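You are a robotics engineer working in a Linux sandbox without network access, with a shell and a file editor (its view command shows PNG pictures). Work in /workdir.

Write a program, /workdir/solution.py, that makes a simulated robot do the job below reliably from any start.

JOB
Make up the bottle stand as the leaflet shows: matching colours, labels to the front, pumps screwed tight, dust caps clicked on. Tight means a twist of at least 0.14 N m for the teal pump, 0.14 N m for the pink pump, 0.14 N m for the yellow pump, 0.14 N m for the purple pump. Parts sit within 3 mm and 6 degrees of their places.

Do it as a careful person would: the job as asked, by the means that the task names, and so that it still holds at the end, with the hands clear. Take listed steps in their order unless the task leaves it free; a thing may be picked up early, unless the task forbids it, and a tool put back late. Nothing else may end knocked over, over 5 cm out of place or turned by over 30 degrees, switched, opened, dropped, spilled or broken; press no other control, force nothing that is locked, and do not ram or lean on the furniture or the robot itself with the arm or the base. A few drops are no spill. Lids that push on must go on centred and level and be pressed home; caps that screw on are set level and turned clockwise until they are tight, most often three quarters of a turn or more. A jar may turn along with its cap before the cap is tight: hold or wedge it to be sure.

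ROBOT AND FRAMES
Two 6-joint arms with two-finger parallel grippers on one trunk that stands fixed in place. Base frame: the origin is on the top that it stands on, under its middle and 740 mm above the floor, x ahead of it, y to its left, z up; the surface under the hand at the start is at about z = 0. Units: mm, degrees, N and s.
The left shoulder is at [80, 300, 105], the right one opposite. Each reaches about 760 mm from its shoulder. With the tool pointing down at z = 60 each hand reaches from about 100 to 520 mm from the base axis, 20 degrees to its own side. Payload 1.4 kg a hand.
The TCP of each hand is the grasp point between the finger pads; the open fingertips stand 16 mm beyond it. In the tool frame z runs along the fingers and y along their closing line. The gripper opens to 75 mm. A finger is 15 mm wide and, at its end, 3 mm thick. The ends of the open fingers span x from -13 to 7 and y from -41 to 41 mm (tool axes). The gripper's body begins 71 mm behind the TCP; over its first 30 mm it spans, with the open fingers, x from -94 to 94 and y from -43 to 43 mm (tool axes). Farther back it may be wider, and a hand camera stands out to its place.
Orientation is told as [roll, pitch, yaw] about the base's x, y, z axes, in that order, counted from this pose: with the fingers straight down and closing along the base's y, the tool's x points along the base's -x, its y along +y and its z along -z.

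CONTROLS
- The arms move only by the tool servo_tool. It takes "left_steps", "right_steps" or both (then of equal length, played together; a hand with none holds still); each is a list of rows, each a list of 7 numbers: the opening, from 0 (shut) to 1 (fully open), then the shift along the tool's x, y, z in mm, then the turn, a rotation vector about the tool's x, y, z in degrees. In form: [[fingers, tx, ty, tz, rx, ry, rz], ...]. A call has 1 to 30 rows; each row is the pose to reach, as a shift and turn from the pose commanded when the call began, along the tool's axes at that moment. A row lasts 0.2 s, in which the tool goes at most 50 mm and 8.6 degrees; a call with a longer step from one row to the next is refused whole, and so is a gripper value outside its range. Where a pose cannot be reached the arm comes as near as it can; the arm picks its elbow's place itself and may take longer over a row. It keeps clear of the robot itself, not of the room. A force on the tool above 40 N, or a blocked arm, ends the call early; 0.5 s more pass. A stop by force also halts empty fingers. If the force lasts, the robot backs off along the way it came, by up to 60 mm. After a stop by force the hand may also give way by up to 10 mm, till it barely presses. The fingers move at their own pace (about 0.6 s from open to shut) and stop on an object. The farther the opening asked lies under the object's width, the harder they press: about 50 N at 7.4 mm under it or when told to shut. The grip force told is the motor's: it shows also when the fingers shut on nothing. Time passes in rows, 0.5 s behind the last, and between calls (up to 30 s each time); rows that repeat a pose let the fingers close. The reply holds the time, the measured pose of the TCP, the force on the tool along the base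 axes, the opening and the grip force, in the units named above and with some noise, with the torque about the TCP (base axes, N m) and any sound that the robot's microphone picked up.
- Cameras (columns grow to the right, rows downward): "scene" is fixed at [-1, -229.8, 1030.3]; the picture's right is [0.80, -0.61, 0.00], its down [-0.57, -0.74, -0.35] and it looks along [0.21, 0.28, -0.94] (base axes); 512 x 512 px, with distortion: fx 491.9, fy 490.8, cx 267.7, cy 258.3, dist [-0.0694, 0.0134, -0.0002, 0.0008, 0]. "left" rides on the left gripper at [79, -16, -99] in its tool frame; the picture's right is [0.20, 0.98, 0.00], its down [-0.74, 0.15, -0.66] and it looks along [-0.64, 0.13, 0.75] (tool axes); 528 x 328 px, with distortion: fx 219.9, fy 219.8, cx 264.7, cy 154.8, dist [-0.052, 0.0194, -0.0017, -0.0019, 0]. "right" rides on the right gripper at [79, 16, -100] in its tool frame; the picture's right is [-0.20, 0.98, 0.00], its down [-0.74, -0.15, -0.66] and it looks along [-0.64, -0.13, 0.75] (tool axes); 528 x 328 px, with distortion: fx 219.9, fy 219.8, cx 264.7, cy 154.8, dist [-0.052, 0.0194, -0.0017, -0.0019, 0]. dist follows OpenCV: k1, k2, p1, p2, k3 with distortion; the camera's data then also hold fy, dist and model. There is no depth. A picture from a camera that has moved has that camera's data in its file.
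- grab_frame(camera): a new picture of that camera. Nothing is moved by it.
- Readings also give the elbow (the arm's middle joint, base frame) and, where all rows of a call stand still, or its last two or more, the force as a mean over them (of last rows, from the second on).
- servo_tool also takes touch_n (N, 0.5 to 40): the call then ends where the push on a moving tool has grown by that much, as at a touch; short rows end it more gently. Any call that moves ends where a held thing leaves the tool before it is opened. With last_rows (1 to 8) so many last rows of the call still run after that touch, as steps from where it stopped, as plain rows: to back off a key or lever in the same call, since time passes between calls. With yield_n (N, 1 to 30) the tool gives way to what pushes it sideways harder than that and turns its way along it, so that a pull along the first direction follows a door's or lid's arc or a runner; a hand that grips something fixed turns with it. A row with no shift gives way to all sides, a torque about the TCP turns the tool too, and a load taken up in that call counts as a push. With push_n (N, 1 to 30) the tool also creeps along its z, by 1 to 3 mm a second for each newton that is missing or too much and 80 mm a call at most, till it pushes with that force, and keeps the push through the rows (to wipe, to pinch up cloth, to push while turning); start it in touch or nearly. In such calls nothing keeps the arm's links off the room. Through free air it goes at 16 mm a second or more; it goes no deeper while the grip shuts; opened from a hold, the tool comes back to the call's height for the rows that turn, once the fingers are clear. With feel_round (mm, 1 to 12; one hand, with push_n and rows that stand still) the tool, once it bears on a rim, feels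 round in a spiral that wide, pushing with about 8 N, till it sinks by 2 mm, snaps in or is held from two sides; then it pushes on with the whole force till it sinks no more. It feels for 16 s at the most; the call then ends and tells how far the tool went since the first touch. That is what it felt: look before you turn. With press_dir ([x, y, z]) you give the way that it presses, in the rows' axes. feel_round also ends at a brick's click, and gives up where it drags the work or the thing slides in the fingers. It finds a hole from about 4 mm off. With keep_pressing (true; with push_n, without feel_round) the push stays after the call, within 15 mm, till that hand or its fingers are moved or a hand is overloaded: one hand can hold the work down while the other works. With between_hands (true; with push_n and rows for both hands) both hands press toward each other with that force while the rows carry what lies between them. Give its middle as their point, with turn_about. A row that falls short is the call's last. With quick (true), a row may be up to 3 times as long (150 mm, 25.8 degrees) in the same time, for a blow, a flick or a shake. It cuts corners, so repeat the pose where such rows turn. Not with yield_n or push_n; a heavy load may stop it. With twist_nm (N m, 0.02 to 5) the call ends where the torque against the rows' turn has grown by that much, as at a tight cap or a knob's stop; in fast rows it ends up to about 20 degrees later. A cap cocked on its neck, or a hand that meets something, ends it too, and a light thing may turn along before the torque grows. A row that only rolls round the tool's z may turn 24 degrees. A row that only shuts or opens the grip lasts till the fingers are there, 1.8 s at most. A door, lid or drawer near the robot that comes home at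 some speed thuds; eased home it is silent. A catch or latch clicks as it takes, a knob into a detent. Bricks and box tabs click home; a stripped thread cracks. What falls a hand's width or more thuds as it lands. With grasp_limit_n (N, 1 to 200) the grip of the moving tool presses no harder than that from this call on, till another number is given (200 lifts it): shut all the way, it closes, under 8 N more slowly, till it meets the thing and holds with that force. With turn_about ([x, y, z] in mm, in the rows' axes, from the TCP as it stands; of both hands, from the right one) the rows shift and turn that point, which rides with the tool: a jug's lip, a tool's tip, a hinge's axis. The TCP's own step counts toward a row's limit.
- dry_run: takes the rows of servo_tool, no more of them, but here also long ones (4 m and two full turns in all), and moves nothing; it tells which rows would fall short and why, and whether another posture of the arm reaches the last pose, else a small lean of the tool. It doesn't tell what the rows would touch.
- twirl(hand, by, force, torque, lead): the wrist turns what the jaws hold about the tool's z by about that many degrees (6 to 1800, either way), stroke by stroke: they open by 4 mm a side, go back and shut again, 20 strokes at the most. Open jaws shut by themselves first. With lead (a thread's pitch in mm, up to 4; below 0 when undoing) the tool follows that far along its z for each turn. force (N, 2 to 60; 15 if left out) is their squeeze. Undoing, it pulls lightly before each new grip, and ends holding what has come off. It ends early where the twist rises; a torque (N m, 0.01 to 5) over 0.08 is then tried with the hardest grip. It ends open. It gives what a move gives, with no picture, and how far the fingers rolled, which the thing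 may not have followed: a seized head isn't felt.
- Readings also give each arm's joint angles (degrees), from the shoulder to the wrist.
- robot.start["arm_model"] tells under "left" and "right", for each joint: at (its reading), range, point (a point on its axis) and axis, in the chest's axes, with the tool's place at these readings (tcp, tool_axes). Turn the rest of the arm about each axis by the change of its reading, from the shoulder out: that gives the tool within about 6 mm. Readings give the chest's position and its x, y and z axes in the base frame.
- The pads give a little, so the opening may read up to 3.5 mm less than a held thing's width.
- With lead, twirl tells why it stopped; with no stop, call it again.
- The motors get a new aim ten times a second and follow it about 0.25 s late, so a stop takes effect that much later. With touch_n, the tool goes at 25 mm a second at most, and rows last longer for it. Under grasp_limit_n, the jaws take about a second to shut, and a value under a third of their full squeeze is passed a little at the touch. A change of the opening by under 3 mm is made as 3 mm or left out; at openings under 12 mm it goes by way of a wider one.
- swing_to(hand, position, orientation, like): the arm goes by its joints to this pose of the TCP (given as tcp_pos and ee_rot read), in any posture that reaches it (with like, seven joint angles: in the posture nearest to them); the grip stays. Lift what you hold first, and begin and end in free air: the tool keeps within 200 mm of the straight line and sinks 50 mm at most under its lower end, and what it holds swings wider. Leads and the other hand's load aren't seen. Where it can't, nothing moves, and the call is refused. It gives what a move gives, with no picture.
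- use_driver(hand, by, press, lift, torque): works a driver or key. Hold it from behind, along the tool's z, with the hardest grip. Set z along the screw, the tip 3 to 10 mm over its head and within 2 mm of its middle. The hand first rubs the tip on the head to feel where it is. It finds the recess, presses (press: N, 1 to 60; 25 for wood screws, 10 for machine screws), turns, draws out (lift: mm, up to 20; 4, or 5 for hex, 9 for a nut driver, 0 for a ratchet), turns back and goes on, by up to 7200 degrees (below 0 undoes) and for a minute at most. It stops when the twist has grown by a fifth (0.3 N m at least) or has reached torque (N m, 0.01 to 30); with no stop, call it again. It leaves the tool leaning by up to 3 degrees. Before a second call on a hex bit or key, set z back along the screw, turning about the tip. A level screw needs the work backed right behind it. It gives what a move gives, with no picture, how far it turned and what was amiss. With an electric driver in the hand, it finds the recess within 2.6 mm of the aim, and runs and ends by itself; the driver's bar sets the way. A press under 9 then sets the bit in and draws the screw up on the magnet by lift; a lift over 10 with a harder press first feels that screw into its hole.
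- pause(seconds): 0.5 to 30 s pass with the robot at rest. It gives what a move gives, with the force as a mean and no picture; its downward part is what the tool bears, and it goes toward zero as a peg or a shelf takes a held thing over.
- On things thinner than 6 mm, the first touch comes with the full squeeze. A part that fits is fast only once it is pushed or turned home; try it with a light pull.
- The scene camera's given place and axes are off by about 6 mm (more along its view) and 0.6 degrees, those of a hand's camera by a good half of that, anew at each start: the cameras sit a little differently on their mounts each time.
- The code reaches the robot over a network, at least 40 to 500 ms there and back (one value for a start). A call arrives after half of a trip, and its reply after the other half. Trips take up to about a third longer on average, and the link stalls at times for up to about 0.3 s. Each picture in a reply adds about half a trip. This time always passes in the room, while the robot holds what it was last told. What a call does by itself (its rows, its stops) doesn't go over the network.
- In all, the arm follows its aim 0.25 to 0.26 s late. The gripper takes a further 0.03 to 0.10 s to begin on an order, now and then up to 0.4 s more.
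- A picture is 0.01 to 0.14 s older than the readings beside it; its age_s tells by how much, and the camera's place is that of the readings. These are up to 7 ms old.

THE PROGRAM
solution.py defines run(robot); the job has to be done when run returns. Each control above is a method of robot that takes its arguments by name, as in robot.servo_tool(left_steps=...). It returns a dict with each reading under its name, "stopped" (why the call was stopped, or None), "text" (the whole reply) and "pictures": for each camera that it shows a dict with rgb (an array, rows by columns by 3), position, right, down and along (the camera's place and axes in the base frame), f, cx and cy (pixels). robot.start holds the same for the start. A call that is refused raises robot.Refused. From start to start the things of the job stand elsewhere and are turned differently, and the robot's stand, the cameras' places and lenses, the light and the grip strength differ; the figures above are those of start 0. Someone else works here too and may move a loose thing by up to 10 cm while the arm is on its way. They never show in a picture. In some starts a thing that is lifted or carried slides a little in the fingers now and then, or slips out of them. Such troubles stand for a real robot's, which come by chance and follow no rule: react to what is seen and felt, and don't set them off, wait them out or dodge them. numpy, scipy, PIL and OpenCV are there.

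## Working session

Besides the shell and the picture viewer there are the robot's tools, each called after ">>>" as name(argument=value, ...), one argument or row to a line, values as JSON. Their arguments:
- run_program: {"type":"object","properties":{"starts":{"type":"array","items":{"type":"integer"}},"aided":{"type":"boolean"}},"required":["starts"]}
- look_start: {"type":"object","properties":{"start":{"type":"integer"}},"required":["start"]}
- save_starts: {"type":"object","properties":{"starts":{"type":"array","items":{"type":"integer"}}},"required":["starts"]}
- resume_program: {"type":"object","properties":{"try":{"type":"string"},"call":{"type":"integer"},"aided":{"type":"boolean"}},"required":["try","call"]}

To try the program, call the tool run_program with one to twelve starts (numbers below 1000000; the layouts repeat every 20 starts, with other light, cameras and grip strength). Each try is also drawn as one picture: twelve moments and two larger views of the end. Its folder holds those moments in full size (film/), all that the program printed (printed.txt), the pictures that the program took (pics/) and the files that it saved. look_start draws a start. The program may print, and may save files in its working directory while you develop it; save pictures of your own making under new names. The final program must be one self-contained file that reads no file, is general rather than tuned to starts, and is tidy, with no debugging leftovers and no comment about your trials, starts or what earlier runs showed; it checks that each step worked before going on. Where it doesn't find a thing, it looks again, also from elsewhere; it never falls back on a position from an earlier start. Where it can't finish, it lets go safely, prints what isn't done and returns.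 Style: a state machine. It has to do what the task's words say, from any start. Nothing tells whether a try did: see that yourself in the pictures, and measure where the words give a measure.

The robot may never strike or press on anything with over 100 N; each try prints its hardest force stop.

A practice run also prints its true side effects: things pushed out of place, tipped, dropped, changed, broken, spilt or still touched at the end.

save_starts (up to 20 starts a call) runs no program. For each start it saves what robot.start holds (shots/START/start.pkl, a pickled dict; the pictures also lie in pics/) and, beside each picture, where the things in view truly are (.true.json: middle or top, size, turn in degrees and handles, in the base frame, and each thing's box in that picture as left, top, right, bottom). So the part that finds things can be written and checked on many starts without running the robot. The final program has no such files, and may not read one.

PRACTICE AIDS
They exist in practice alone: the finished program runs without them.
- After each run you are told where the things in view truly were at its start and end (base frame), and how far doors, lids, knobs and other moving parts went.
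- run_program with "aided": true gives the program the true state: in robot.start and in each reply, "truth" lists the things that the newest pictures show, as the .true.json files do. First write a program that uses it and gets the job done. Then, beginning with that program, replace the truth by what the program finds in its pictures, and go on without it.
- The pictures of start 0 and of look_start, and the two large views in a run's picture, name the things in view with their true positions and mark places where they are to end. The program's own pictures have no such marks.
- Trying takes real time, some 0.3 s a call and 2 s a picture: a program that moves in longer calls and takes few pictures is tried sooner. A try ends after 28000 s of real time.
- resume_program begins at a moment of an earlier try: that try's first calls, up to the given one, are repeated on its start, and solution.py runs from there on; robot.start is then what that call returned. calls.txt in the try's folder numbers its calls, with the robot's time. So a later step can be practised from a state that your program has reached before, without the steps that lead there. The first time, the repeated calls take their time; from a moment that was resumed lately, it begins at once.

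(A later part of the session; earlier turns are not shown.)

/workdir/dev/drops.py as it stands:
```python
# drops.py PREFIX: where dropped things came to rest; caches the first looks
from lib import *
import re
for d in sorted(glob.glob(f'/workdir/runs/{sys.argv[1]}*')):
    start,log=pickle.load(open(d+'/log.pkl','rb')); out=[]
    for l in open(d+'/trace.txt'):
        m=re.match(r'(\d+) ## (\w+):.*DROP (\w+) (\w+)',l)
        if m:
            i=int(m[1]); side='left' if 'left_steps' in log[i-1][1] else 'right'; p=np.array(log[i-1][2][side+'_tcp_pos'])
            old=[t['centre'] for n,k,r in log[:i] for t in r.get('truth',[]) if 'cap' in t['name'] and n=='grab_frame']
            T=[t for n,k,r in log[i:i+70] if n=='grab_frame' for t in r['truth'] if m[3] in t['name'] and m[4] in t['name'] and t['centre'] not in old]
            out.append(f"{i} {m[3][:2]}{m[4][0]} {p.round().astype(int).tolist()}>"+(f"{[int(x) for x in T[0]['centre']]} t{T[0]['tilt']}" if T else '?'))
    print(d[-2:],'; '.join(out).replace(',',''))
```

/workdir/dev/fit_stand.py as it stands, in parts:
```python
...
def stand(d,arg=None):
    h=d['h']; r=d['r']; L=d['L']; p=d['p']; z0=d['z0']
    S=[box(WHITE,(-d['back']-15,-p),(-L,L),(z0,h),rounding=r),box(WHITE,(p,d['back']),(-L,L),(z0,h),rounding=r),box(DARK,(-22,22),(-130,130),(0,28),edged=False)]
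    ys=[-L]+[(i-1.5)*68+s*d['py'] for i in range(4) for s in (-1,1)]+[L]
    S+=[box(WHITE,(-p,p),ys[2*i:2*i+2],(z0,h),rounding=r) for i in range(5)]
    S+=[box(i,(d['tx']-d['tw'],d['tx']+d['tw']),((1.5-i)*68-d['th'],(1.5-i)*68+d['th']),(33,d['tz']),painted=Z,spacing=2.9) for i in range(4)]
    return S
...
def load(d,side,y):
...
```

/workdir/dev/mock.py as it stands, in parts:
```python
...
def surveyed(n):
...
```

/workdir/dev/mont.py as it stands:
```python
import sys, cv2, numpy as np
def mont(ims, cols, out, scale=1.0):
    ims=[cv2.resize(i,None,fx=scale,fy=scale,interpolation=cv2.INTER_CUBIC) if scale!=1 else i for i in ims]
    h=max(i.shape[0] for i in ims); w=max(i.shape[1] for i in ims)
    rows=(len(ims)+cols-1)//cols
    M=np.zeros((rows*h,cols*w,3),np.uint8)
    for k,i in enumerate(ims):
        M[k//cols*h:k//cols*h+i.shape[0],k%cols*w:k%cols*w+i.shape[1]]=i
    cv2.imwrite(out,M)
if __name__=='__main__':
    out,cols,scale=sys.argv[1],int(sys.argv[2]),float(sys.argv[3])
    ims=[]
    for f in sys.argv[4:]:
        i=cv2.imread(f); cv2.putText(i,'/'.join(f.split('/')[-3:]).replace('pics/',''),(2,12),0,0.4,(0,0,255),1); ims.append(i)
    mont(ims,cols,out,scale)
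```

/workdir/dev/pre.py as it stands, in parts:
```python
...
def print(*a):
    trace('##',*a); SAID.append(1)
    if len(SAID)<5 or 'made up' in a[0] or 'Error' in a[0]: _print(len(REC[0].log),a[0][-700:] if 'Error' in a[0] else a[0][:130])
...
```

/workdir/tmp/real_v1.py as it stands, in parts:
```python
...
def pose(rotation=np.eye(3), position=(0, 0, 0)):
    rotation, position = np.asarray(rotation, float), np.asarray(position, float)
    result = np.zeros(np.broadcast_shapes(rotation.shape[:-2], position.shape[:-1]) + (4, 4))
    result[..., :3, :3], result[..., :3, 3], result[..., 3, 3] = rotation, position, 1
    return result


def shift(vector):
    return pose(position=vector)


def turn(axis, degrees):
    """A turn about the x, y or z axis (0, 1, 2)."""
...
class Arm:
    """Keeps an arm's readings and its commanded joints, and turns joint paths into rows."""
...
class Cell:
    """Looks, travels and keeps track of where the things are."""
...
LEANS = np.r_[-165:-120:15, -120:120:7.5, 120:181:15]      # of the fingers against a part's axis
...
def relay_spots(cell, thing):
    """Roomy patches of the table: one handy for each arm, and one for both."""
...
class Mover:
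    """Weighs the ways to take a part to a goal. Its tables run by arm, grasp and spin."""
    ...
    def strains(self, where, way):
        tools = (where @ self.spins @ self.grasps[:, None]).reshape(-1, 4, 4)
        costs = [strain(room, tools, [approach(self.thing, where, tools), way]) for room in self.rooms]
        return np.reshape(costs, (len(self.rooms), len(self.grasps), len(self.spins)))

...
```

>>> run_program(
  starts=[61,62,63,64,65,66,67,69],
)

```text
start 61: the program ran to its end; ended at 1540 s after 812 calls; force stops 0; side effects: none; picture: runs/024_start61/film.png
truly, at the start (base frame, mm): teal refill bottle middle [451.0, 334.0, 43.0], turned -96.0 degrees; pink refill bottle middle [179.0, 245.0, 43.0], turned -105.0 degrees; yellow refill bottle middle [205.0, 371.0, 43.0], turned -115.0 degrees; purple refill bottle middle [376.0, 357.0, 43.0], turned -100.0 degrees; teal pump middle [260.0, -171.0, 69.0], turned -92.0 degrees; dust cap middle [247.0, -253.0, 17.0], turned 157.0 degrees; pink pump middle [150.0, -167.0, 69.0], turned -92.0 degrees; yellow pump middle [315.0, -173.0, 69.0], turned -92.0 degrees; dust cap middle [415.0, -246.0, 17.0], turned -106.0 degrees; purple pump middle [205.0, -169.0, 69.0], turned -92.0 degrees; pump holder middle [233.0, -170.0, 38.0], turned -2.0 degrees; bottle stand middle [312.0, 100.0, 17.0], turned -90.0 degrees; bottle stand leaflet middle [626.0, 104.0, 133.0], turned -90.0 degrees
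truly, at the end (base frame, mm): teal refill bottle middle [320.0, 202.0, 55.0], turned -91.0 degrees; pink refill bottle middle [320.0, 134.0, 55.0], turned -91.0 degrees; yellow refill bottle middle [320.0, 66.0, 55.0], turned -91.0 degrees; purple refill bottle middle [320.0, -2.0, 55.0], turned -91.0 degrees; teal pump middle [320.0, 202.0, 75.0], turned -32.0 degrees; dust cap middle [320.0, 66.0, 118.0], turned 137.0 degrees; pink pump middle [320.0, 134.0, 75.0], turned -32.0 degrees; dust cap middle [320.0, -2.0, 118.0], turned 132.0 degrees; yellow pump middle [320.0, 66.0, 75.0], turned -48.0 degrees; dust cap middle [320.0, 202.0, 118.0], turned -72.0 degrees; purple pump middle [320.0, -2.0, 75.0], turned -65.0 degrees; dust cap middle [320.0, 134.0, 118.0], turned -63.0 degrees; pump holder middle [233.0, -170.0, 38.0], turned -2.0 degrees; bottle stand middle [313.0, 100.0, 17.0], turned -90.0 degrees
The bottle stand is made up.

start 62: the program ran to its end; ended at 1646 s after 803 calls; force stops 0; side effects: none; picture: runs/024_start62/film.png
truly, at the start (base frame, mm): teal refill bottle middle [402.0, 541.0, 43.0], turned -76.0 degrees; pink refill bottle middle [234.0, 419.0, 43.0], turned -117.0 degrees; yellow refill bottle middle [128.0, 422.0, 43.0], turned -88.0 degrees; purple refill bottle middle [307.0, 461.0, 43.0], turned 76.0 degrees; teal pump middle [369.0, -31.0, 69.0], turned -97.0 degrees; dust cap middle [203.0, -141.0, 17.0], turned -107.0 degrees; pink pump middle [259.0, -18.0, 69.0], turned -97.0 degrees; dust cap middle [219.0, -200.0, 17.0], turned -54.0 degrees; yellow pump middle [423.0, -37.0, 69.0], turned -97.0 degrees; dust cap middle [281.0, -161.0, 17.0], turned -20.0 degrees; purple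 pump middle [314.0, -25.0, 69.0], turned -97.0 degrees; dust cap middle [404.0, -239.0, 17.0], turned -56.0 degrees; bottle stand middle [312.0, 200.0, 17.0], turned -90.0 degrees; bottle stand leaflet middle [601.0, 307.0, 133.0], turned -73.0 degrees; pump holder middle [341.0, -28.0, 38.0], turned -7.0 degrees
truly, at the end (base frame, mm): teal refill bottle middle [320.0, 302.0, 55.0], turned -92.0 degrees; pink refill bottle middle [320.0, 234.0, 55.0], turned -91.0 degrees; yellow refill bottle middle [320.0, 166.0, 55.0], turned -91.0 degrees; purple refill bottle middle [320.0, 98.0, 55.0], turned -91.0 degrees; dust cap middle [320.0, 302.0, 118.0], turned -33.0 degrees; dust cap middle [320.0, 166.0, 118.0], turned -4.0 degrees; yellow pump middle [320.0, 166.0, 75.0], turned -87.0 degrees; dust cap middle [320.0, 234.0, 118.0], turned 0.0 degrees; purple pump middle [320.0, 98.0, 75.0], turned -83.0 degrees; dust cap middle [320.0, 98.0, 118.0], turned -12.0 degrees; bottle stand middle [313.0, 200.0, 17.0], turned -90.0 degrees; bottle stand leaflet middle [601.0, 307.0, 133.0], turned -73.0 degrees; pump holder middle [341.0, -28.0, 38.0], turned -7.0 degrees
The bottle stand is made up.

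start 63: the program ran to its end; ended at 1456 s after 819 calls; force stops 0; side effects: none; picture: runs/024_start63/film.png
truly, at the start (base frame, mm): teal refill bottle middle [447.0, 287.0, 43.0], turned -54.0 degrees; pink refill bottle middle [265.0, 160.0, 43.0], turned -134.0 degrees; yellow refill bottle middle [120.0, 137.0, 43.0], turned -91.0 degrees; purple refill bottle middle [402.0, 168.0, 43.0], turned -134.0 degrees; teal pump middle [301.0, -253.0, 69.0], turned -90.0 degrees; dust cap middle [124.0, -404.0, 17.0], turned -56.0 degrees; pink pump middle [191.0, -252.0, 69.0], turned -90.0 degrees; dust cap middle [284.0, -446.0, 17.0], turned 2.0 degrees; yellow pump middle [356.0, -253.0, 69.0], turned -90.0 degrees; dust cap middle [440.0, -405.0, 17.0], turned -98.0 degrees; purple pump middle [246.0, -252.0, 69.0], turned -90.0 degrees; dust cap middle [209.0, -447.0, 17.0], turned -98.0 degrees; pump holder middle [273.0, -253.0, 38.0], turned 0.0 degrees; bottle stand leaflet middle [550.0, -86.0, 133.0], turned -89.0 degrees; bottle stand middle [313.0, -50.0, 17.0], turned -90.0 degrees
truly, at the end (base frame, mm): teal refill bottle middle [320.0, 52.0, 55.0], turned -92.0 degrees; pink refill bottle middle [320.0, -16.0, 55.0], turned -92.0 degrees; yellow refill bottle middle [320.0, -84.0, 55.0], turned -92.0 degrees; purple refill bottle middle [320.0, -152.0, 55.0], turned -90.0 degrees; teal pump middle [320.0, 52.0, 75.0], turned -42.0 degrees; dust cap middle [320.0, -152.0, 118.0], turned -134.0 degrees; pink pump middle [320.0, -16.0, 75.0], turned -49.0 degrees; dust cap middle [320.0, 52.0, 118.0], turned 81.0 degrees; yellow pump middle [320.0, -84.0, 75.0], turned -79.0 degrees; dust cap middle [320.0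, -84.0, 118.0], turned -47.0 degrees; purple pump middle [320.0, -152.0, 75.0], turned -72.0 degrees; dust cap middle [320.0, -16.0, 118.0], turned -9.0 degrees; pump holder middle [273.0, -253.0, 38.0], turned 0.0 degrees; bottle stand middle [313.0, -50.0, 17.0], turned -90.0 degrees
The bottle stand is made up.

start 64: the program ran to its end; ended at 1827 s after 858 calls; force stops 0; side effects: none; picture: runs/024_start64/film.png
truly, at the start (base frame, mm): teal refill bottle middle [363.0, 204.0, 43.0], turned -38.0 degrees; pink refill bottle middle [138.0, 111.0, 43.0], turned -84.0 degrees; yellow refill bottle middle [214.0, 81.0, 43.0], turned 100.0 degrees; purple refill bottle middle [258.0, 163.0, 43.0], turned -89.0 degrees; teal pump middle [367.0, -368.0, 69.0], turned -88.0 degrees; dust cap middle [163.0, -437.0, 17.0], turned -97.0 degrees; pink pump middle [258.0, -372.0, 69.0], turned -88.0 degrees; dust cap middle [223.0, -490.0, 17.0], turned 133.0 degrees; yellow pump middle [422.0, -366.0, 69.0], turned -88.0 degrees; dust cap middle [403.0, -469.0, 17.0], turned -90.0 degrees; purple pump middle [312.0, -370.0, 69.0], turned -88.0 degrees; dust cap middle [323.0, -476.0, 17.0], turned -122.0 degrees; pump holder middle [340.0, -369.0, 38.0], turned 2.0 degrees; bottle stand leaflet middle [522.0, -35.0, 133.0], turned -86.0 degrees; bottle stand middle [312.0, -100.0, 17.0], turned -90.0 degrees
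truly, at the end (base frame, mm): teal refill bottle middle [320.0, 2.0, 55.0], turned -92.0 degrees; pink refill bottle middle [320.0, -66.0, 55.0], turned -91.0 degrees; yellow refill bottle middle [320.0, -134.0, 55.0], turned -91.0 degrees; purple refill bottle middle [320.0, -202.0, 55.0], turned -92.0 degrees; teal pump middle [320.0, 2.0, 75.0], turned -25.0 degrees; dust cap middle [320.0, -202.0, 118.0], turned -13.0 degrees; pink pump middle [320.0, -66.0, 75.0], turned -44.0 degrees; dust cap middle [320.0, 2.0, 118.0], turned -134.0 degrees; yellow pump middle [320.0, -134.0, 75.0], turned -49.0 degrees; dust cap middle [320.0, -66.0, 118.0], turned -47.0 degrees; purple pump middle [320.0, -202.0, 75.0], turned -62.0 degrees; dust cap middle [320.0, -134.0, 118.0], turned -64.0 degrees; pump holder middle [340.0, -369.0, 38.0], turned 2.0 degrees; bottle stand middle [313.0, -100.0, 17.0], turned -90.0 degrees
The bottle stand is made up.

start 65: the program ran to its end; ended at 1756 s after 889 calls; force stops 0; side effects: none; picture: runs/024_start65/film.png
truly, at the start (base frame, mm): teal refill bottle middle [473.0, 283.0, 43.0], turned -60.0 degrees; pink refill bottle middle [215.0, 223.0, 43.0], turned -140.0 degrees; yellow refill bottle middle [302.0, 238.0, 43.0], turned -105.0 degrees; purple refill bottle middle [443.0, 112.0, 43.0], turned -121.0 degrees; teal pump middle [301.0, -210.0, 69.0], turned -91.0 degrees; dust cap middle [238.0, -324.0, 17.0], turned -35.0 degrees; pink pump middle [192.0, -208.0, 69.0], turned -91.0 degrees; yellow pump middle [356.0, -211.0, 69.0], turned -91.0 degrees; dust cap middle [385.0, -342.0, 17.0], turned -112.0 degrees; purple pump middle [247.0, -209.0, 69.0], turned -91.0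 degrees; dust cap middle [301.0, -401.0, 17.0], turned -100.0 degrees; pump holder middle [274.0, -210.0, 38.0], turned -1.0 degrees; bottle stand middle [312.0, 0.0, 17.0], turned -90.0 degrees; bottle stand leaflet middle [594.0, 6.0, 133.0], turned -91.0 degrees
truly, at the end (base frame, mm): teal refill bottle middle [320.0, 102.0, 55.0], turned -91.0 degrees; pink refill bottle middle [320.0, 34.0, 55.0], turned -91.0 degrees; yellow refill bottle middle [320.0, -34.0, 55.0], turned -90.0 degrees; purple refill bottle middle [320.0, -102.0, 55.0], turned -91.0 degrees; teal pump middle [320.0, 102.0, 75.0], turned -20.0 degrees; dust cap middle [320.0, -102.0, 118.0], turned 39.0 degrees; pink pump middle [320.0, 34.0, 75.0], turned -31.0 degrees; dust cap middle [320.0, -34.0, 118.0], turned 34.0 degrees; yellow pump middle [320.0, -34.0, 75.0], turned -62.0 degrees; dust cap middle [320.0, 34.0, 118.0], turned -72.0 degrees; purple pump middle [320.0, -102.0, 75.0], turned -92.0 degrees; dust cap middle [320.0, 102.0, 118.0], turned -18.0 degrees; pump holder middle [274.0, -210.0, 38.0], turned -1.0 degrees; bottle stand middle [313.0, 0.0, 17.0], turned -90.0 degrees
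The bottle stand is made up.

start 66: the program ran to its end; ended at 2031 s after 969 calls; force stops 0; side effects: none; picture: runs/024_start66/film.png
truly, at the start (base frame, mm): teal refill bottle middle [329.0, 323.0, 43.0], turned 162.0 degrees; pink refill bottle middle [150.0, 95.0, 43.0], turned -80.0 degrees; yellow refill bottle middle [179.0, 240.0, 43.0], turned -103.0 degrees; purple refill bottle middle [337.0, 237.0, 43.0], turned -94.0 degrees; teal pump middle [358.0, -230.0, 69.0], turned -76.0 degrees; dust cap middle [134.0, -221.0, 17.0], turned -79.0 degrees; pink pump middle [251.0, -256.0, 69.0], turned -76.0 degrees; yellow pump middle [412.0, -217.0, 69.0], turned -76.0 degrees; dust cap middle [424.0, -339.0, 17.0], turned -83.0 degrees; purple pump middle [307.0, -238.0, 78.0], turned -88.0 degrees; dust cap middle [341.0, -369.0, 17.0], turned -125.0 degrees; pump holder middle [331.0, -236.0, 38.0], turned 14.0 degrees; bottle stand leaflet middle [605.0, 86.0, 133.0], turned -99.0 degrees; bottle stand middle [312.0, 0.0, 17.0], turned -90.0 degrees
truly, at the end (base frame, mm): teal refill bottle middle [320.0, 102.0, 55.0], turned -91.0 degrees; pink refill bottle middle [320.0, 34.0, 55.0], turned -91.0 degrees; yellow refill bottle middle [320.0, -34.0, 55.0], turned -90.0 degrees; purple refill bottle middle [321.0, -102.0, 55.0], turned -90.0 degrees; teal pump middle [320.0, 102.0, 75.0], turned 10.0 degrees; dust cap middle [321.0, -102.0, 118.0], turned 171.0 degrees; pink pump middle [320.0, 34.0, 75.0], turned -19.0 degrees; dust cap middle [320.0, -34.0, 118.0], turned 119.0 degrees; yellow pump middle [320.0, -34.0, 75.0], turned -52.0 degrees; dust cap middle [320.0, 102.0, 118.0], turned -23.0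 degrees; purple pump middle [321.0, -102.0, 75.0], turned -107.0 degrees; dust cap middle [320.0, 34.0, 118.0], turned -86.0 degrees; pump holder middle [331.0, -237.0, 38.0], turned 14.0 degrees; bottle stand middle [312.0, 0.0, 17.0], turned -90.0 degrees
The bottle stand is made up.

start 67: the program ran to its end; ended at 1376 s after 787 calls; force stops 0; side effects: none; picture: runs/024_start67/film.png
truly, at the start (base frame, mm): teal refill bottle middle [388.0, 529.0, 43.0], turned -90.0 degrees; pink refill bottle middle [142.0, 409.0, 43.0], turned -139.0 degrees; yellow refill bottle middle [253.0, 460.0, 43.0], turned -52.0 degrees; purple refill bottle middle [386.0, 406.0, 43.0], turned -117.0 degrees; teal pump middle [361.0, -28.0, 69.0], turned -101.0 degrees; dust cap middle [157.0, -179.0, 17.0], turned 88.0 degrees; pink pump middle [253.0, -7.0, 69.0], turned -101.0 degrees; dust cap middle [226.0, -237.0, 17.0], turned 41.0 degrees; yellow pump middle [415.0, -38.0, 69.0], turned -101.0 degrees; dust cap middle [395.0, -197.0, 17.0], turned -74.0 degrees; purple pump middle [307.0, -18.0, 69.0], turned -101.0 degrees; dust cap middle [312.0, -255.0, 17.0], turned -111.0 degrees; bottle stand middle [312.0, 200.0, 17.0], turned -90.0 degrees; bottle stand leaflet middle [612.0, 167.0, 133.0], turned -97.0 degrees; pump holder middle [334.0, -23.0, 38.0], turned -11.0 degrees
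truly, at the end (base frame, mm): teal refill bottle middle [320.0, 302.0, 55.0], turned -91.0 degrees; pink refill bottle middle [320.0, 234.0, 55.0], turned -90.0 degrees; yellow refill bottle middle [320.0, 166.0, 55.0], turned -91.0 degrees; purple refill bottle middle [320.0, 98.0, 55.0], turned -91.0 degrees; dust cap middle [320.0, 234.0, 118.0], turned 91.0 degrees; pink pump middle [320.0, 234.0, 75.0], turned -84.0 degrees; dust cap middle [320.0, 302.0, 118.0], turned 118.0 degrees; yellow pump middle [320.0, 166.0, 75.0], turned -87.0 degrees; dust cap middle [320.0, 166.0, 118.0], turned -39.0 degrees; purple pump middle [320.0, 98.0, 75.0], turned -74.0 degrees; dust cap middle [320.0, 98.0, 118.0], turned -59.0 degrees; bottle stand middle [313.0, 200.0, 17.0], turned -90.0 degrees; pump holder middle [334.0, -23.0, 38.0], turned -11.0 degrees
The bottle stand is made up.

start 69: the program ran to its end; ended at 1422 s after 778 calls; force stops 0; side effects: none; picture: runs/024_start69/film.png
truly, at the start (base frame, mm): teal refill bottle middle [441.0, 587.0, 43.0], turned -48.0 degrees; pink refill bottle middle [138.0, 384.0, 43.0], turned -84.0 degrees; yellow refill bottle middle [174.0, 578.0, 43.0], turned -43.0 degrees; purple refill bottle middle [345.0, 546.0, 43.0], turned -106.0 degrees; teal pump middle [226.0, 52.0, 69.0], turned -90.0 degrees; dust cap middle [116.0, -50.0, 17.0], turned -81.0 degrees; pink pump middle [116.0, 51.0, 69.0], turned -90.0 degrees; dust cap middle [271.0, -180.0, 17.0], turned -75.0 degrees; yellow pump middle [281.0, 53.0, 69.0], turned -90.0 degrees; dust cap middle [390.0, -7.0, 17.0], turned -60.0 degrees; purple pump middle [171.0, 52.0, 69.0], turned -90.0 degrees; dust cap middle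 [199.0, -39.0, 17.0], turned -76.0 degrees; bottle stand middle [312.0, 300.0, 17.0], turned -90.0 degrees; bottle stand leaflet middle [626.0, 315.0, 133.0], turned -84.0 degrees; pump holder middle [198.0, 52.0, 38.0], turned 0.0 degrees
truly, at the end (base frame, mm): pink refill bottle middle [320.0, 335.0, 55.0], turned -90.0 degrees; yellow refill bottle middle [320.0, 266.0, 55.0], turned -90.0 degrees; purple refill bottle middle [320.0, 198.0, 55.0], turned -90.0 degrees; dust cap middle [320.0, 266.0, 118.0], turned -17.0 degrees; yellow pump middle [320.0, 266.0, 75.0], turned -50.0 degrees; dust cap middle [320.0, 335.0, 118.0], turned -21.0 degrees; purple pump middle [320.0, 198.0, 75.0], turned -39.0 degrees; dust cap middle [320.0, 198.0, 118.0], turned -42.0 degrees; bottle stand middle [312.0, 300.0, 17.0], turned -90.0 degrees; pump holder middle [198.0, 52.0, 38.0], turned 0.0 degrees; bottle stand leaflet middle [626.0, 315.0, 133.0], turned -84.0 degrees
reach: the dust cap does not stand as planned for
The bottle stand is made up.
```

View /workdir/runs/024_start69/film.png

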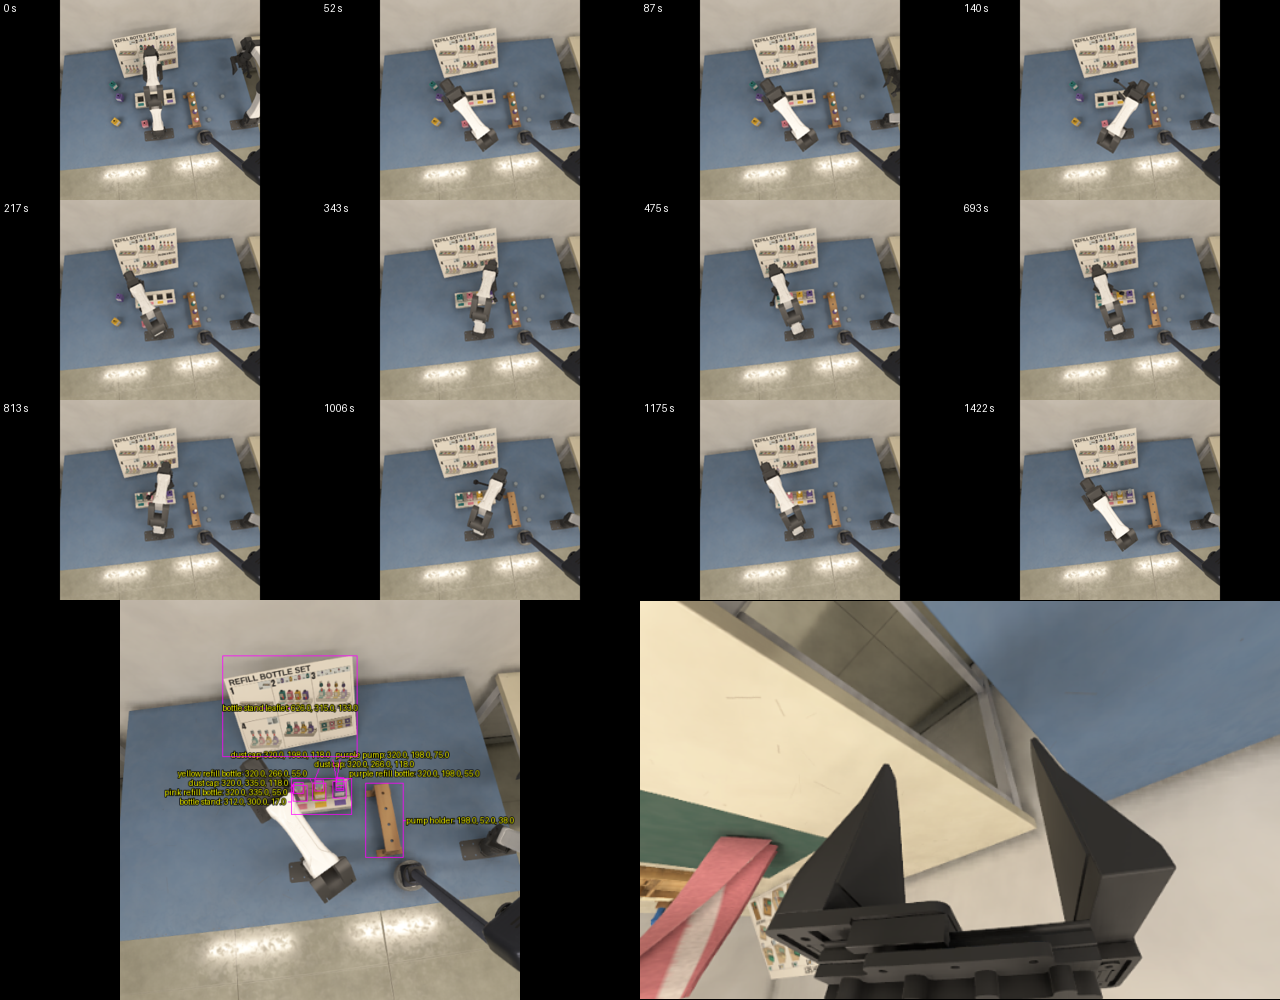

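```bash
cd /workdir; ls runs/024_start69 runs/024_start69/film; ls runs/024_start69/pics | tail -8; cat dev/all.sh dev/t15.py dev/lib.py dev/ed.py; nproc
```

```text
runs/024_start69:
calls.txt
film
film.png
pics
printed.txt
solution.py

runs/024_start69/film:
00_0s.png
01_52s.png
02_87s.png
03_140s.png
04_217s.png
05_343s.png
06_475s.png
07_693s.png
08_813s.png
09_1006s.png
10_1175s.png
11_1422s.png
832_left.json
832_left.png
834_left.json
834_left.png
836_left.json
836_left.png
838_left.json
838_left.png
#!/bin/bash
export OMP_NUM_THREADS=1; cd /workdir; L=($(ls tmp/sv*.pkl | sed 's/[^0-9]//g' | sort -n)); h=$((${#L[@]}/2)); (python $1 ${L[@]:0:h} > tmp/o1 2>&1 &  python $1 ${L[@]:h} > tmp/o2 2>&1; wait); cat tmp/o1 tmp/o2
from mock import *
Arm.allows=lambda s,t:True; Cell.park=lambda s,a:None
for n in map(int,sys.argv[1:]):
    if n>19: continue
    c,views,true=surveyed(n); f=f'/workdir/tmp/found{n}.pkl'
    for t,p in zip(c.things,pickle.load(open(f,'rb'))): t.pose=p; t.lost=False
    out=[]; c.caps=dealt_caps(c,[c.stand.pose@shift([0,(1.5-k)*68,101.8]) for k in range(4)])
    for things,z,z1,drop in ((c.bottles,11,11,23),(c.pumps,89,81.5,70),(c.caps,101.8,100.7,27)):
        todo=[(k,t,0) for k,t in enumerate(things)]
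        for k,t,off in todo:
            G=c.stand.pose@shift([0,(1.5-k)*68,0]); s=''
            for _ in range(4):
                try: p=Mover(c,t).plan(raised(G,z),drop)
                except Setback: p=None
                if not off and (p is None or p.cost>3): todo.append((k,t,1)); s='~'; break
                if p is None: s+='NONE'; break
                a=p.arm; T=t.pose@p.grasp; q=a.calibration.joints(shift(approach(t.kind,T))@T)
                if c.room(a,t.kind.width+16).route(a.home,q) is None: s+='NOWAY'
                if p.cost>3: s+='%d%s%.0f:%.0f(%.0f)'%(k,p.arm.side[0],180-tilt_of(p.grasp),p.cost,c.room(a,t.kind.width+16,[t]).clearance(a.calibration.joints(T)))
                t.pose=p.goal
                if p.final: break
                s+='>'
            if s!='~': t.pose=raised(G,z1)
            out.append(s)
        out.append('|')
    print(n,*[o for o in out if o],flush=True)
import glob,pickle,sys,time,json
for _f in sorted(glob.glob('/workdir/src/[0-8]*.py')): exec(compile(open(_f).read(),_f,'exec'))
def trace(*a): pass
sys.path.insert(0,'/workdir/dev')
from mont import mont
np.set_printoptions(precision=2,suppress=True,linewidth=200)
def show(view,bodies,others=(),s=2,box_=None,snap=2,flip=False):
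    im=cv2.resize((view.image[...,::-1]*255).clip(0,255).astype(np.uint8),None,fx=s,fy=s,interpolation=cv2.INTER_CUBIC); allp=[]
    for b in bodies:
        o=Outline(view,b,[x for x in list(bodies)+list(others) if x is not b]); P=o.pixels.copy(); allp.append(P)
        if snap:
            o.snap(snap)
            for u in o.pixels[o.found]: cv2.circle(im,tuple(((u+.5)*s-.5).round().astype(int).tolist()),1,(0,255,0),-1)
        for u in P: cv2.circle(im,tuple(((u+.5)*s-.5).round().astype(int).tolist()),1,(0,0,255),-1)
    if box_ is not None:
        if np.ndim(box_)==0:
            P=np.vstack(allp); c=(P.mean(0) if len(P) else view.size/2); c=np.clip(c,box_,view.size-box_); box_=[c[0]-box_,c[1]-box_,c[0]+box_,c[1]+box_]
        x0,y0,x1,y1=(int(v*s) for v in box_); im=im[y0:y1,x0:x1]
    return im[::-1,::-1].copy() if flip else im
PAL={TEAL:(128,128,0),PINK:(160,120,255),YELLOW:(0,220,255),PURPLE:(200,50,130),WHITE:(255,255,255),GREY:(0,200,0),DARK:(50,50,50),WOOD:(30,80,150),TABLE:(200,120,60)}
def classimg(view):
    im=np.zeros(view.image.shape,np.uint8)
    for c in (TABLE,DARK,WHITE,GREY,WOOD,TEAL,PINK,YELLOW,PURPLE): im[view.colours[c]>127]=PAL[c]
    return im
def edit(p,*pairs):
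    p='/workdir/src/'+p; s=open(p).read()
    for a,b in pairs:
        assert s.count(a)==1,(p,a[:60],s.count(a)); s=s.replace(a,b)
    open(p,'w').write(s)
def span(p,a,b,new):
    """replace from a up to (not including) b"""
    p='/workdir/src/'+p; s=open(p).read(); assert s.count(a)==1,(a,s.count(a)); i=s.index(a); j=s.index(b,i+1) if b else len(s)
    open(p,'w').write(s[:i]+new+s[j:])
2
```

```bash
cd /workdir; cat dev/mont.py; cat > dev/last.py <<'E'
# montage of the last hand pictures of runs
import sys,glob,cv2,numpy as np
rows=[]
for r in sys.argv[2:]:
    d=glob.glob(f'/workdir/runs/*{r}')[0]; fs=sorted(glob.glob(d+'/pics/*.png'),key=lambda f:int(f.split('/')[-1].split('_')[0]))[-int(sys.argv[1]):]
    rows+=[cv2.imread(f)[::-1,::-1] for f in fs]
while len(rows)%2: rows.append(0*rows[0])
cv2.imwrite('/workdir/tmp/a.png',np.vstack([np.hstack(rows[i:i+2]) for i in range(0,len(rows),2)]))
E
python dev/last.py 4 024_start69
```

```text
import sys, cv2, numpy as np
def mont(ims, cols, out, scale=1.0):
    ims=[cv2.resize(i,None,fx=scale,fy=scale,interpolation=cv2.INTER_CUBIC) if scale!=1 else i for i in ims]
    h=max(i.shape[0] for i in ims); w=max(i.shape[1] for i in ims)
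    rows=(len(ims)+cols-1)//cols
    M=np.zeros((rows*h,cols*w,3),np.uint8)
    for k,i in enumerate(ims):
        M[k//cols*h:k//cols*h+i.shape[0],k%cols*w:k%cols*w+i.shape[1]]=i
    cv2.imwrite(out,M)
if __name__=='__main__':
    out,cols,scale=sys.argv[1],int(sys.argv[2]),float(sys.argv[3])
    ims=[]
    for f in sys.argv[4:]:
        i=cv2.imread(f); cv2.putText(i,'/'.join(f.split('/')[-3:]).replace('pics/',''),(2,12),0,0.4,(0,0,255),1); ims.append(i)
    mont(ims,cols,out,scale)
```

View /workdir/tmp/a.png

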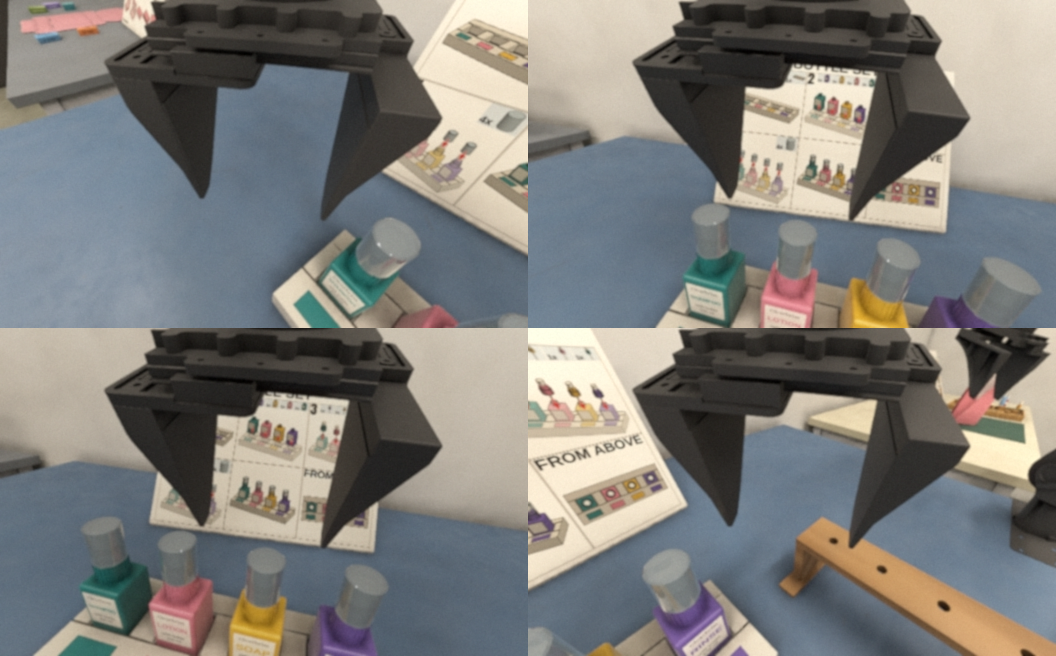

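```bash
cd /workdir; python dev/drops.py 023 | head -60; cat > dev/t38.py <<'E'
from mock import *
Arm.allows=lambda s,t:True; Cell.park=lambda s,a:None
n=int(sys.argv[1])
c,views,true=surveyed(n); del views
for t,p in zip(c.things,pickle.load(open(f'/workdir/tmp/found{n}.pkl','rb'))): t.pose=p; t.lost=False
for things,z in ((c.bottles,11),(c.pumps,81.5)):
    for k,t in enumerate(things): t.pose=c.stand.pose@shift([0,(1.5-k)*68,z])
for t,z,drop in ((c.caps[0],101.8,27),(c.pumps[1],89,70),(c.bottles[1],11,23)):
    m=Mover(c,t); sp=relay_spots(c,t); print(t.name,sp)
    def leans(P,w): s=m.strains(P,w*Z).min(-1).reshape(2,len(LEANS),-1).min(-1); return [' '.join('%d:%.0f'%(l,x) for l,x in zip(LEANS,r) if np.isfinite(x)) for r in s]
    print(' goal',leans(c.stand.pose@shift([0,34,z]),drop+16))
    print(' up',leans(shift(sp[0]),40)); print(' inv',leans(shift(sp[0]+t.kind.height*Z)@turn(0,180),40))
    for r in t.kind.fallen[::3]: print(' ly',leans(shift(sp[0])@r,40))
    t.lost=True
E
python dev/t38.py 5
```

```text
55 149 pib [322 41 110]>[313 34 125] t10; 258 pub [327 -96 111]>[319 -102 55] t0; 379 yep [347 -116 216]>[254 -198 19] t101; 406 pup [316 -112 194]>[320 -101 83] t0
56 156 pib [379 -64 222]>[466 -61 20] t90; 182 yeb [311 69 182]>[369 71 20] t90; 228 pub [427 74 120]>[401 160 20] t90; 494 yep [378 -244 188]>[502 -129 19] t101
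57 152 pib [312 -70 107]>[320 -66 55] t0; 182 yeb [249 68 189]>[155 104 20] t90; 209 pub [316 48 184]>[414 137 20] t90; 435 pip [241 -319 208]>[215 -305 19] t101; 700 duc [279 -467 104]>[327 -509 17] t180; 813 duc [329 -423 127]>?
58 191 pib [318 -173 104]>[320 -166 55] t0; 240 yeb [284 34 219]>[123 -23 20] t90; 276 pub [388 -90 147]>[439 -61 20] t90; 546 yep [317 -237 186]>[320 -234 83] t0; 584 duc [317 -103 170]>[320 -98 119] t0
59 159 pib [242 152 156]>[159 130 20] t90; 191 yeb [324 142 210]>[338 62 54] t90; 217 pub [328 78 207]>[343 90 109] t34; 682 yep [361 -103 200]>[477 -12 19] t101; 708 pup [313 -42 203]>[319 -55 90] t8; 1228 duc [315 -38 180]>[320 -52 119] t0
60 151 pib [274 208 163]>[250 280 20] t90; 180 yeb [285 196 172]>[211 199 20] t90; 213 pub [399 144 176]>[460 -19 20] t90; 936 duc [309 158 170]>[320 152 119] t0
dust cap [array([131.11,   7.44,   0.  ]), array([131.  ,  42.44,   0.  ]), array([379.9 , 393.23,   0.  ])]
 goal ['-82:8 -75:6 -67:5 -60:4 -52:3 -45:3 -37:2 -30:2 -22:1 -15:1 -7:1 0:3 7:1 15:0 22:1 30:1 37:2 45:2 52:3 60:4 67:5 75:6 82:8', '-82:8 -75:6 -67:5 -60:4 -52:3 -45:3 -37:2 -30:2 -22:1 -15:2 -7:3 15:1 22:1 30:1 37:2 45:2 52:3 60:4 67:5 75:6 82:7 90:8']
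 up ['-30:3 -22:2 -15:1 -7:0 0:0 7:0 15:0 22:1 30:1 37:2 45:2', '-30:2 -22:2 -15:1 -7:0 0:0 7:0 15:0 22:1 30:1 37:2 45:2']
 inv ['-165:0 -150:1 -135:2 150:4 165:1 180:0', '-165:0 -150:1 -135:2 150:2 165:1 180:0']
 ly ['-75:5', '-75:5 -67:2 75:2']
 ly ['-105:1 -97:1 -90:0 -82:0 -75:1 -67:1 -60:1 -52:3 -45:7', '75:1 82:1 90:0 97:0 105:1 112:1 120:1 135:8']
 ly ['112:4', '-105:2 112:2 120:5']
 ly ['75:1 82:1 90:0 97:0 105:1 112:1 120:1 135:7', '-105:1 -97:1 -90:0 -82:0 -75:1 -67:1 -60:1 -52:3 -45:7']
pink pump [array([131.11,   7.44,   0.  ]), array([131.  ,  42.44,   0.  ]), array([379.9 , 393.23,   0.  ])]
 goal ['-75:8 -67:5 -60:4 -52:4 -45:3 -37:2 -30:2 -22:2 -15:2 15:1 22:1 30:1 37:2 45:2 52:3 60:4 67:5 75:6', '-75:8 -67:5 -60:4 -52:3 -45:3 -37:2 -30:2 -22:2 -15:2 22:1 30:1 37:2 45:2 52:3 60:4 67:5 75:6 82:7']
 up ['-30:2 -22:2 -15:1 -7:0 0:0 7:0 15:0 22:1 30:1 37:2 45:2', '-30:2 -22:2 -15:1 -7:0 0:0 7:0 15:0 22:1 30:1 37:2 45:2']
 inv ['-165:0 -150:1 -135:2 135:6 150:2 165:1 180:0', '-165:0 -150:1 -135:2 135:7 150:2 165:1 180:0']
 ly ['-82:3 82:3', '-82:2 -75:4 82:2']
 ly ['-120:2 -112:1 -105:0 -97:0 -90:0 -82:1 -75:1 -67:1 -60:5', '82:2 90:1 97:0 105:0 112:0 120:1 135:1 150:8']
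 ly ['-120:3 120:3', '-120:3 -112:3 120:3']
 ly ['82:2 90:1 97:0 105:0 112:0 120:1 135:1', '-120:2 -112:1 -105:0 -97:0 -90:0 -82:1 -75:1 -67:1 -60:5']
pink bottle [array([131.11,   7.44,   0.  ]), array([131.  ,  42.44,   0.  ]), array([379.9 , 393.23,   0.  ])]
 goal ['-52:6 -45:5 -37:4 -30:4 0:1 7:1 15:0 22:1 30:2 37:3 45:3 52:4 60:5', '-60:6 -52:5 -45:4 -37:3 -30:3 -22:3 -15:3 -7:3 7:1 15:1 22:1 30:2 37:3 45:3 52:4 60:5']
 up ['-22:1 -15:1 -7:1 0:0 7:0 15:0 22:1 30:1 37:1 45:4 52:7', '-30:2 -22:1 -15:1 -7:1 0:0 7:0 15:0 22:1 30:1 37:1 45:4 52:7 60:12']
 inv ['-165:0 -150:1 -135:4 165:1 180:0', '-165:0 -150:1 -135:4 150:2 165:1 180:0']
 ly ['-75:2 -67:4', '-75:2 67:1 75:3']
 ly ['-105:1 -97:0 -90:0 -82:0 -75:0 -67:1 -60:1 -52:3 -45:6', '75:1 82:1 90:0 97:0 105:0 112:1 120:1 135:5']
 ly ['112:4 120:5', '-120:3 -112:3 112:4 120:2']
 ly ['75:1 82:1 90:0 97:0 105:0 112:1 120:1 135:5', '-105:1 -97:0 -90:0 -82:0 -75:0 -67:1 -60:1 -52:3 -45:6']
```

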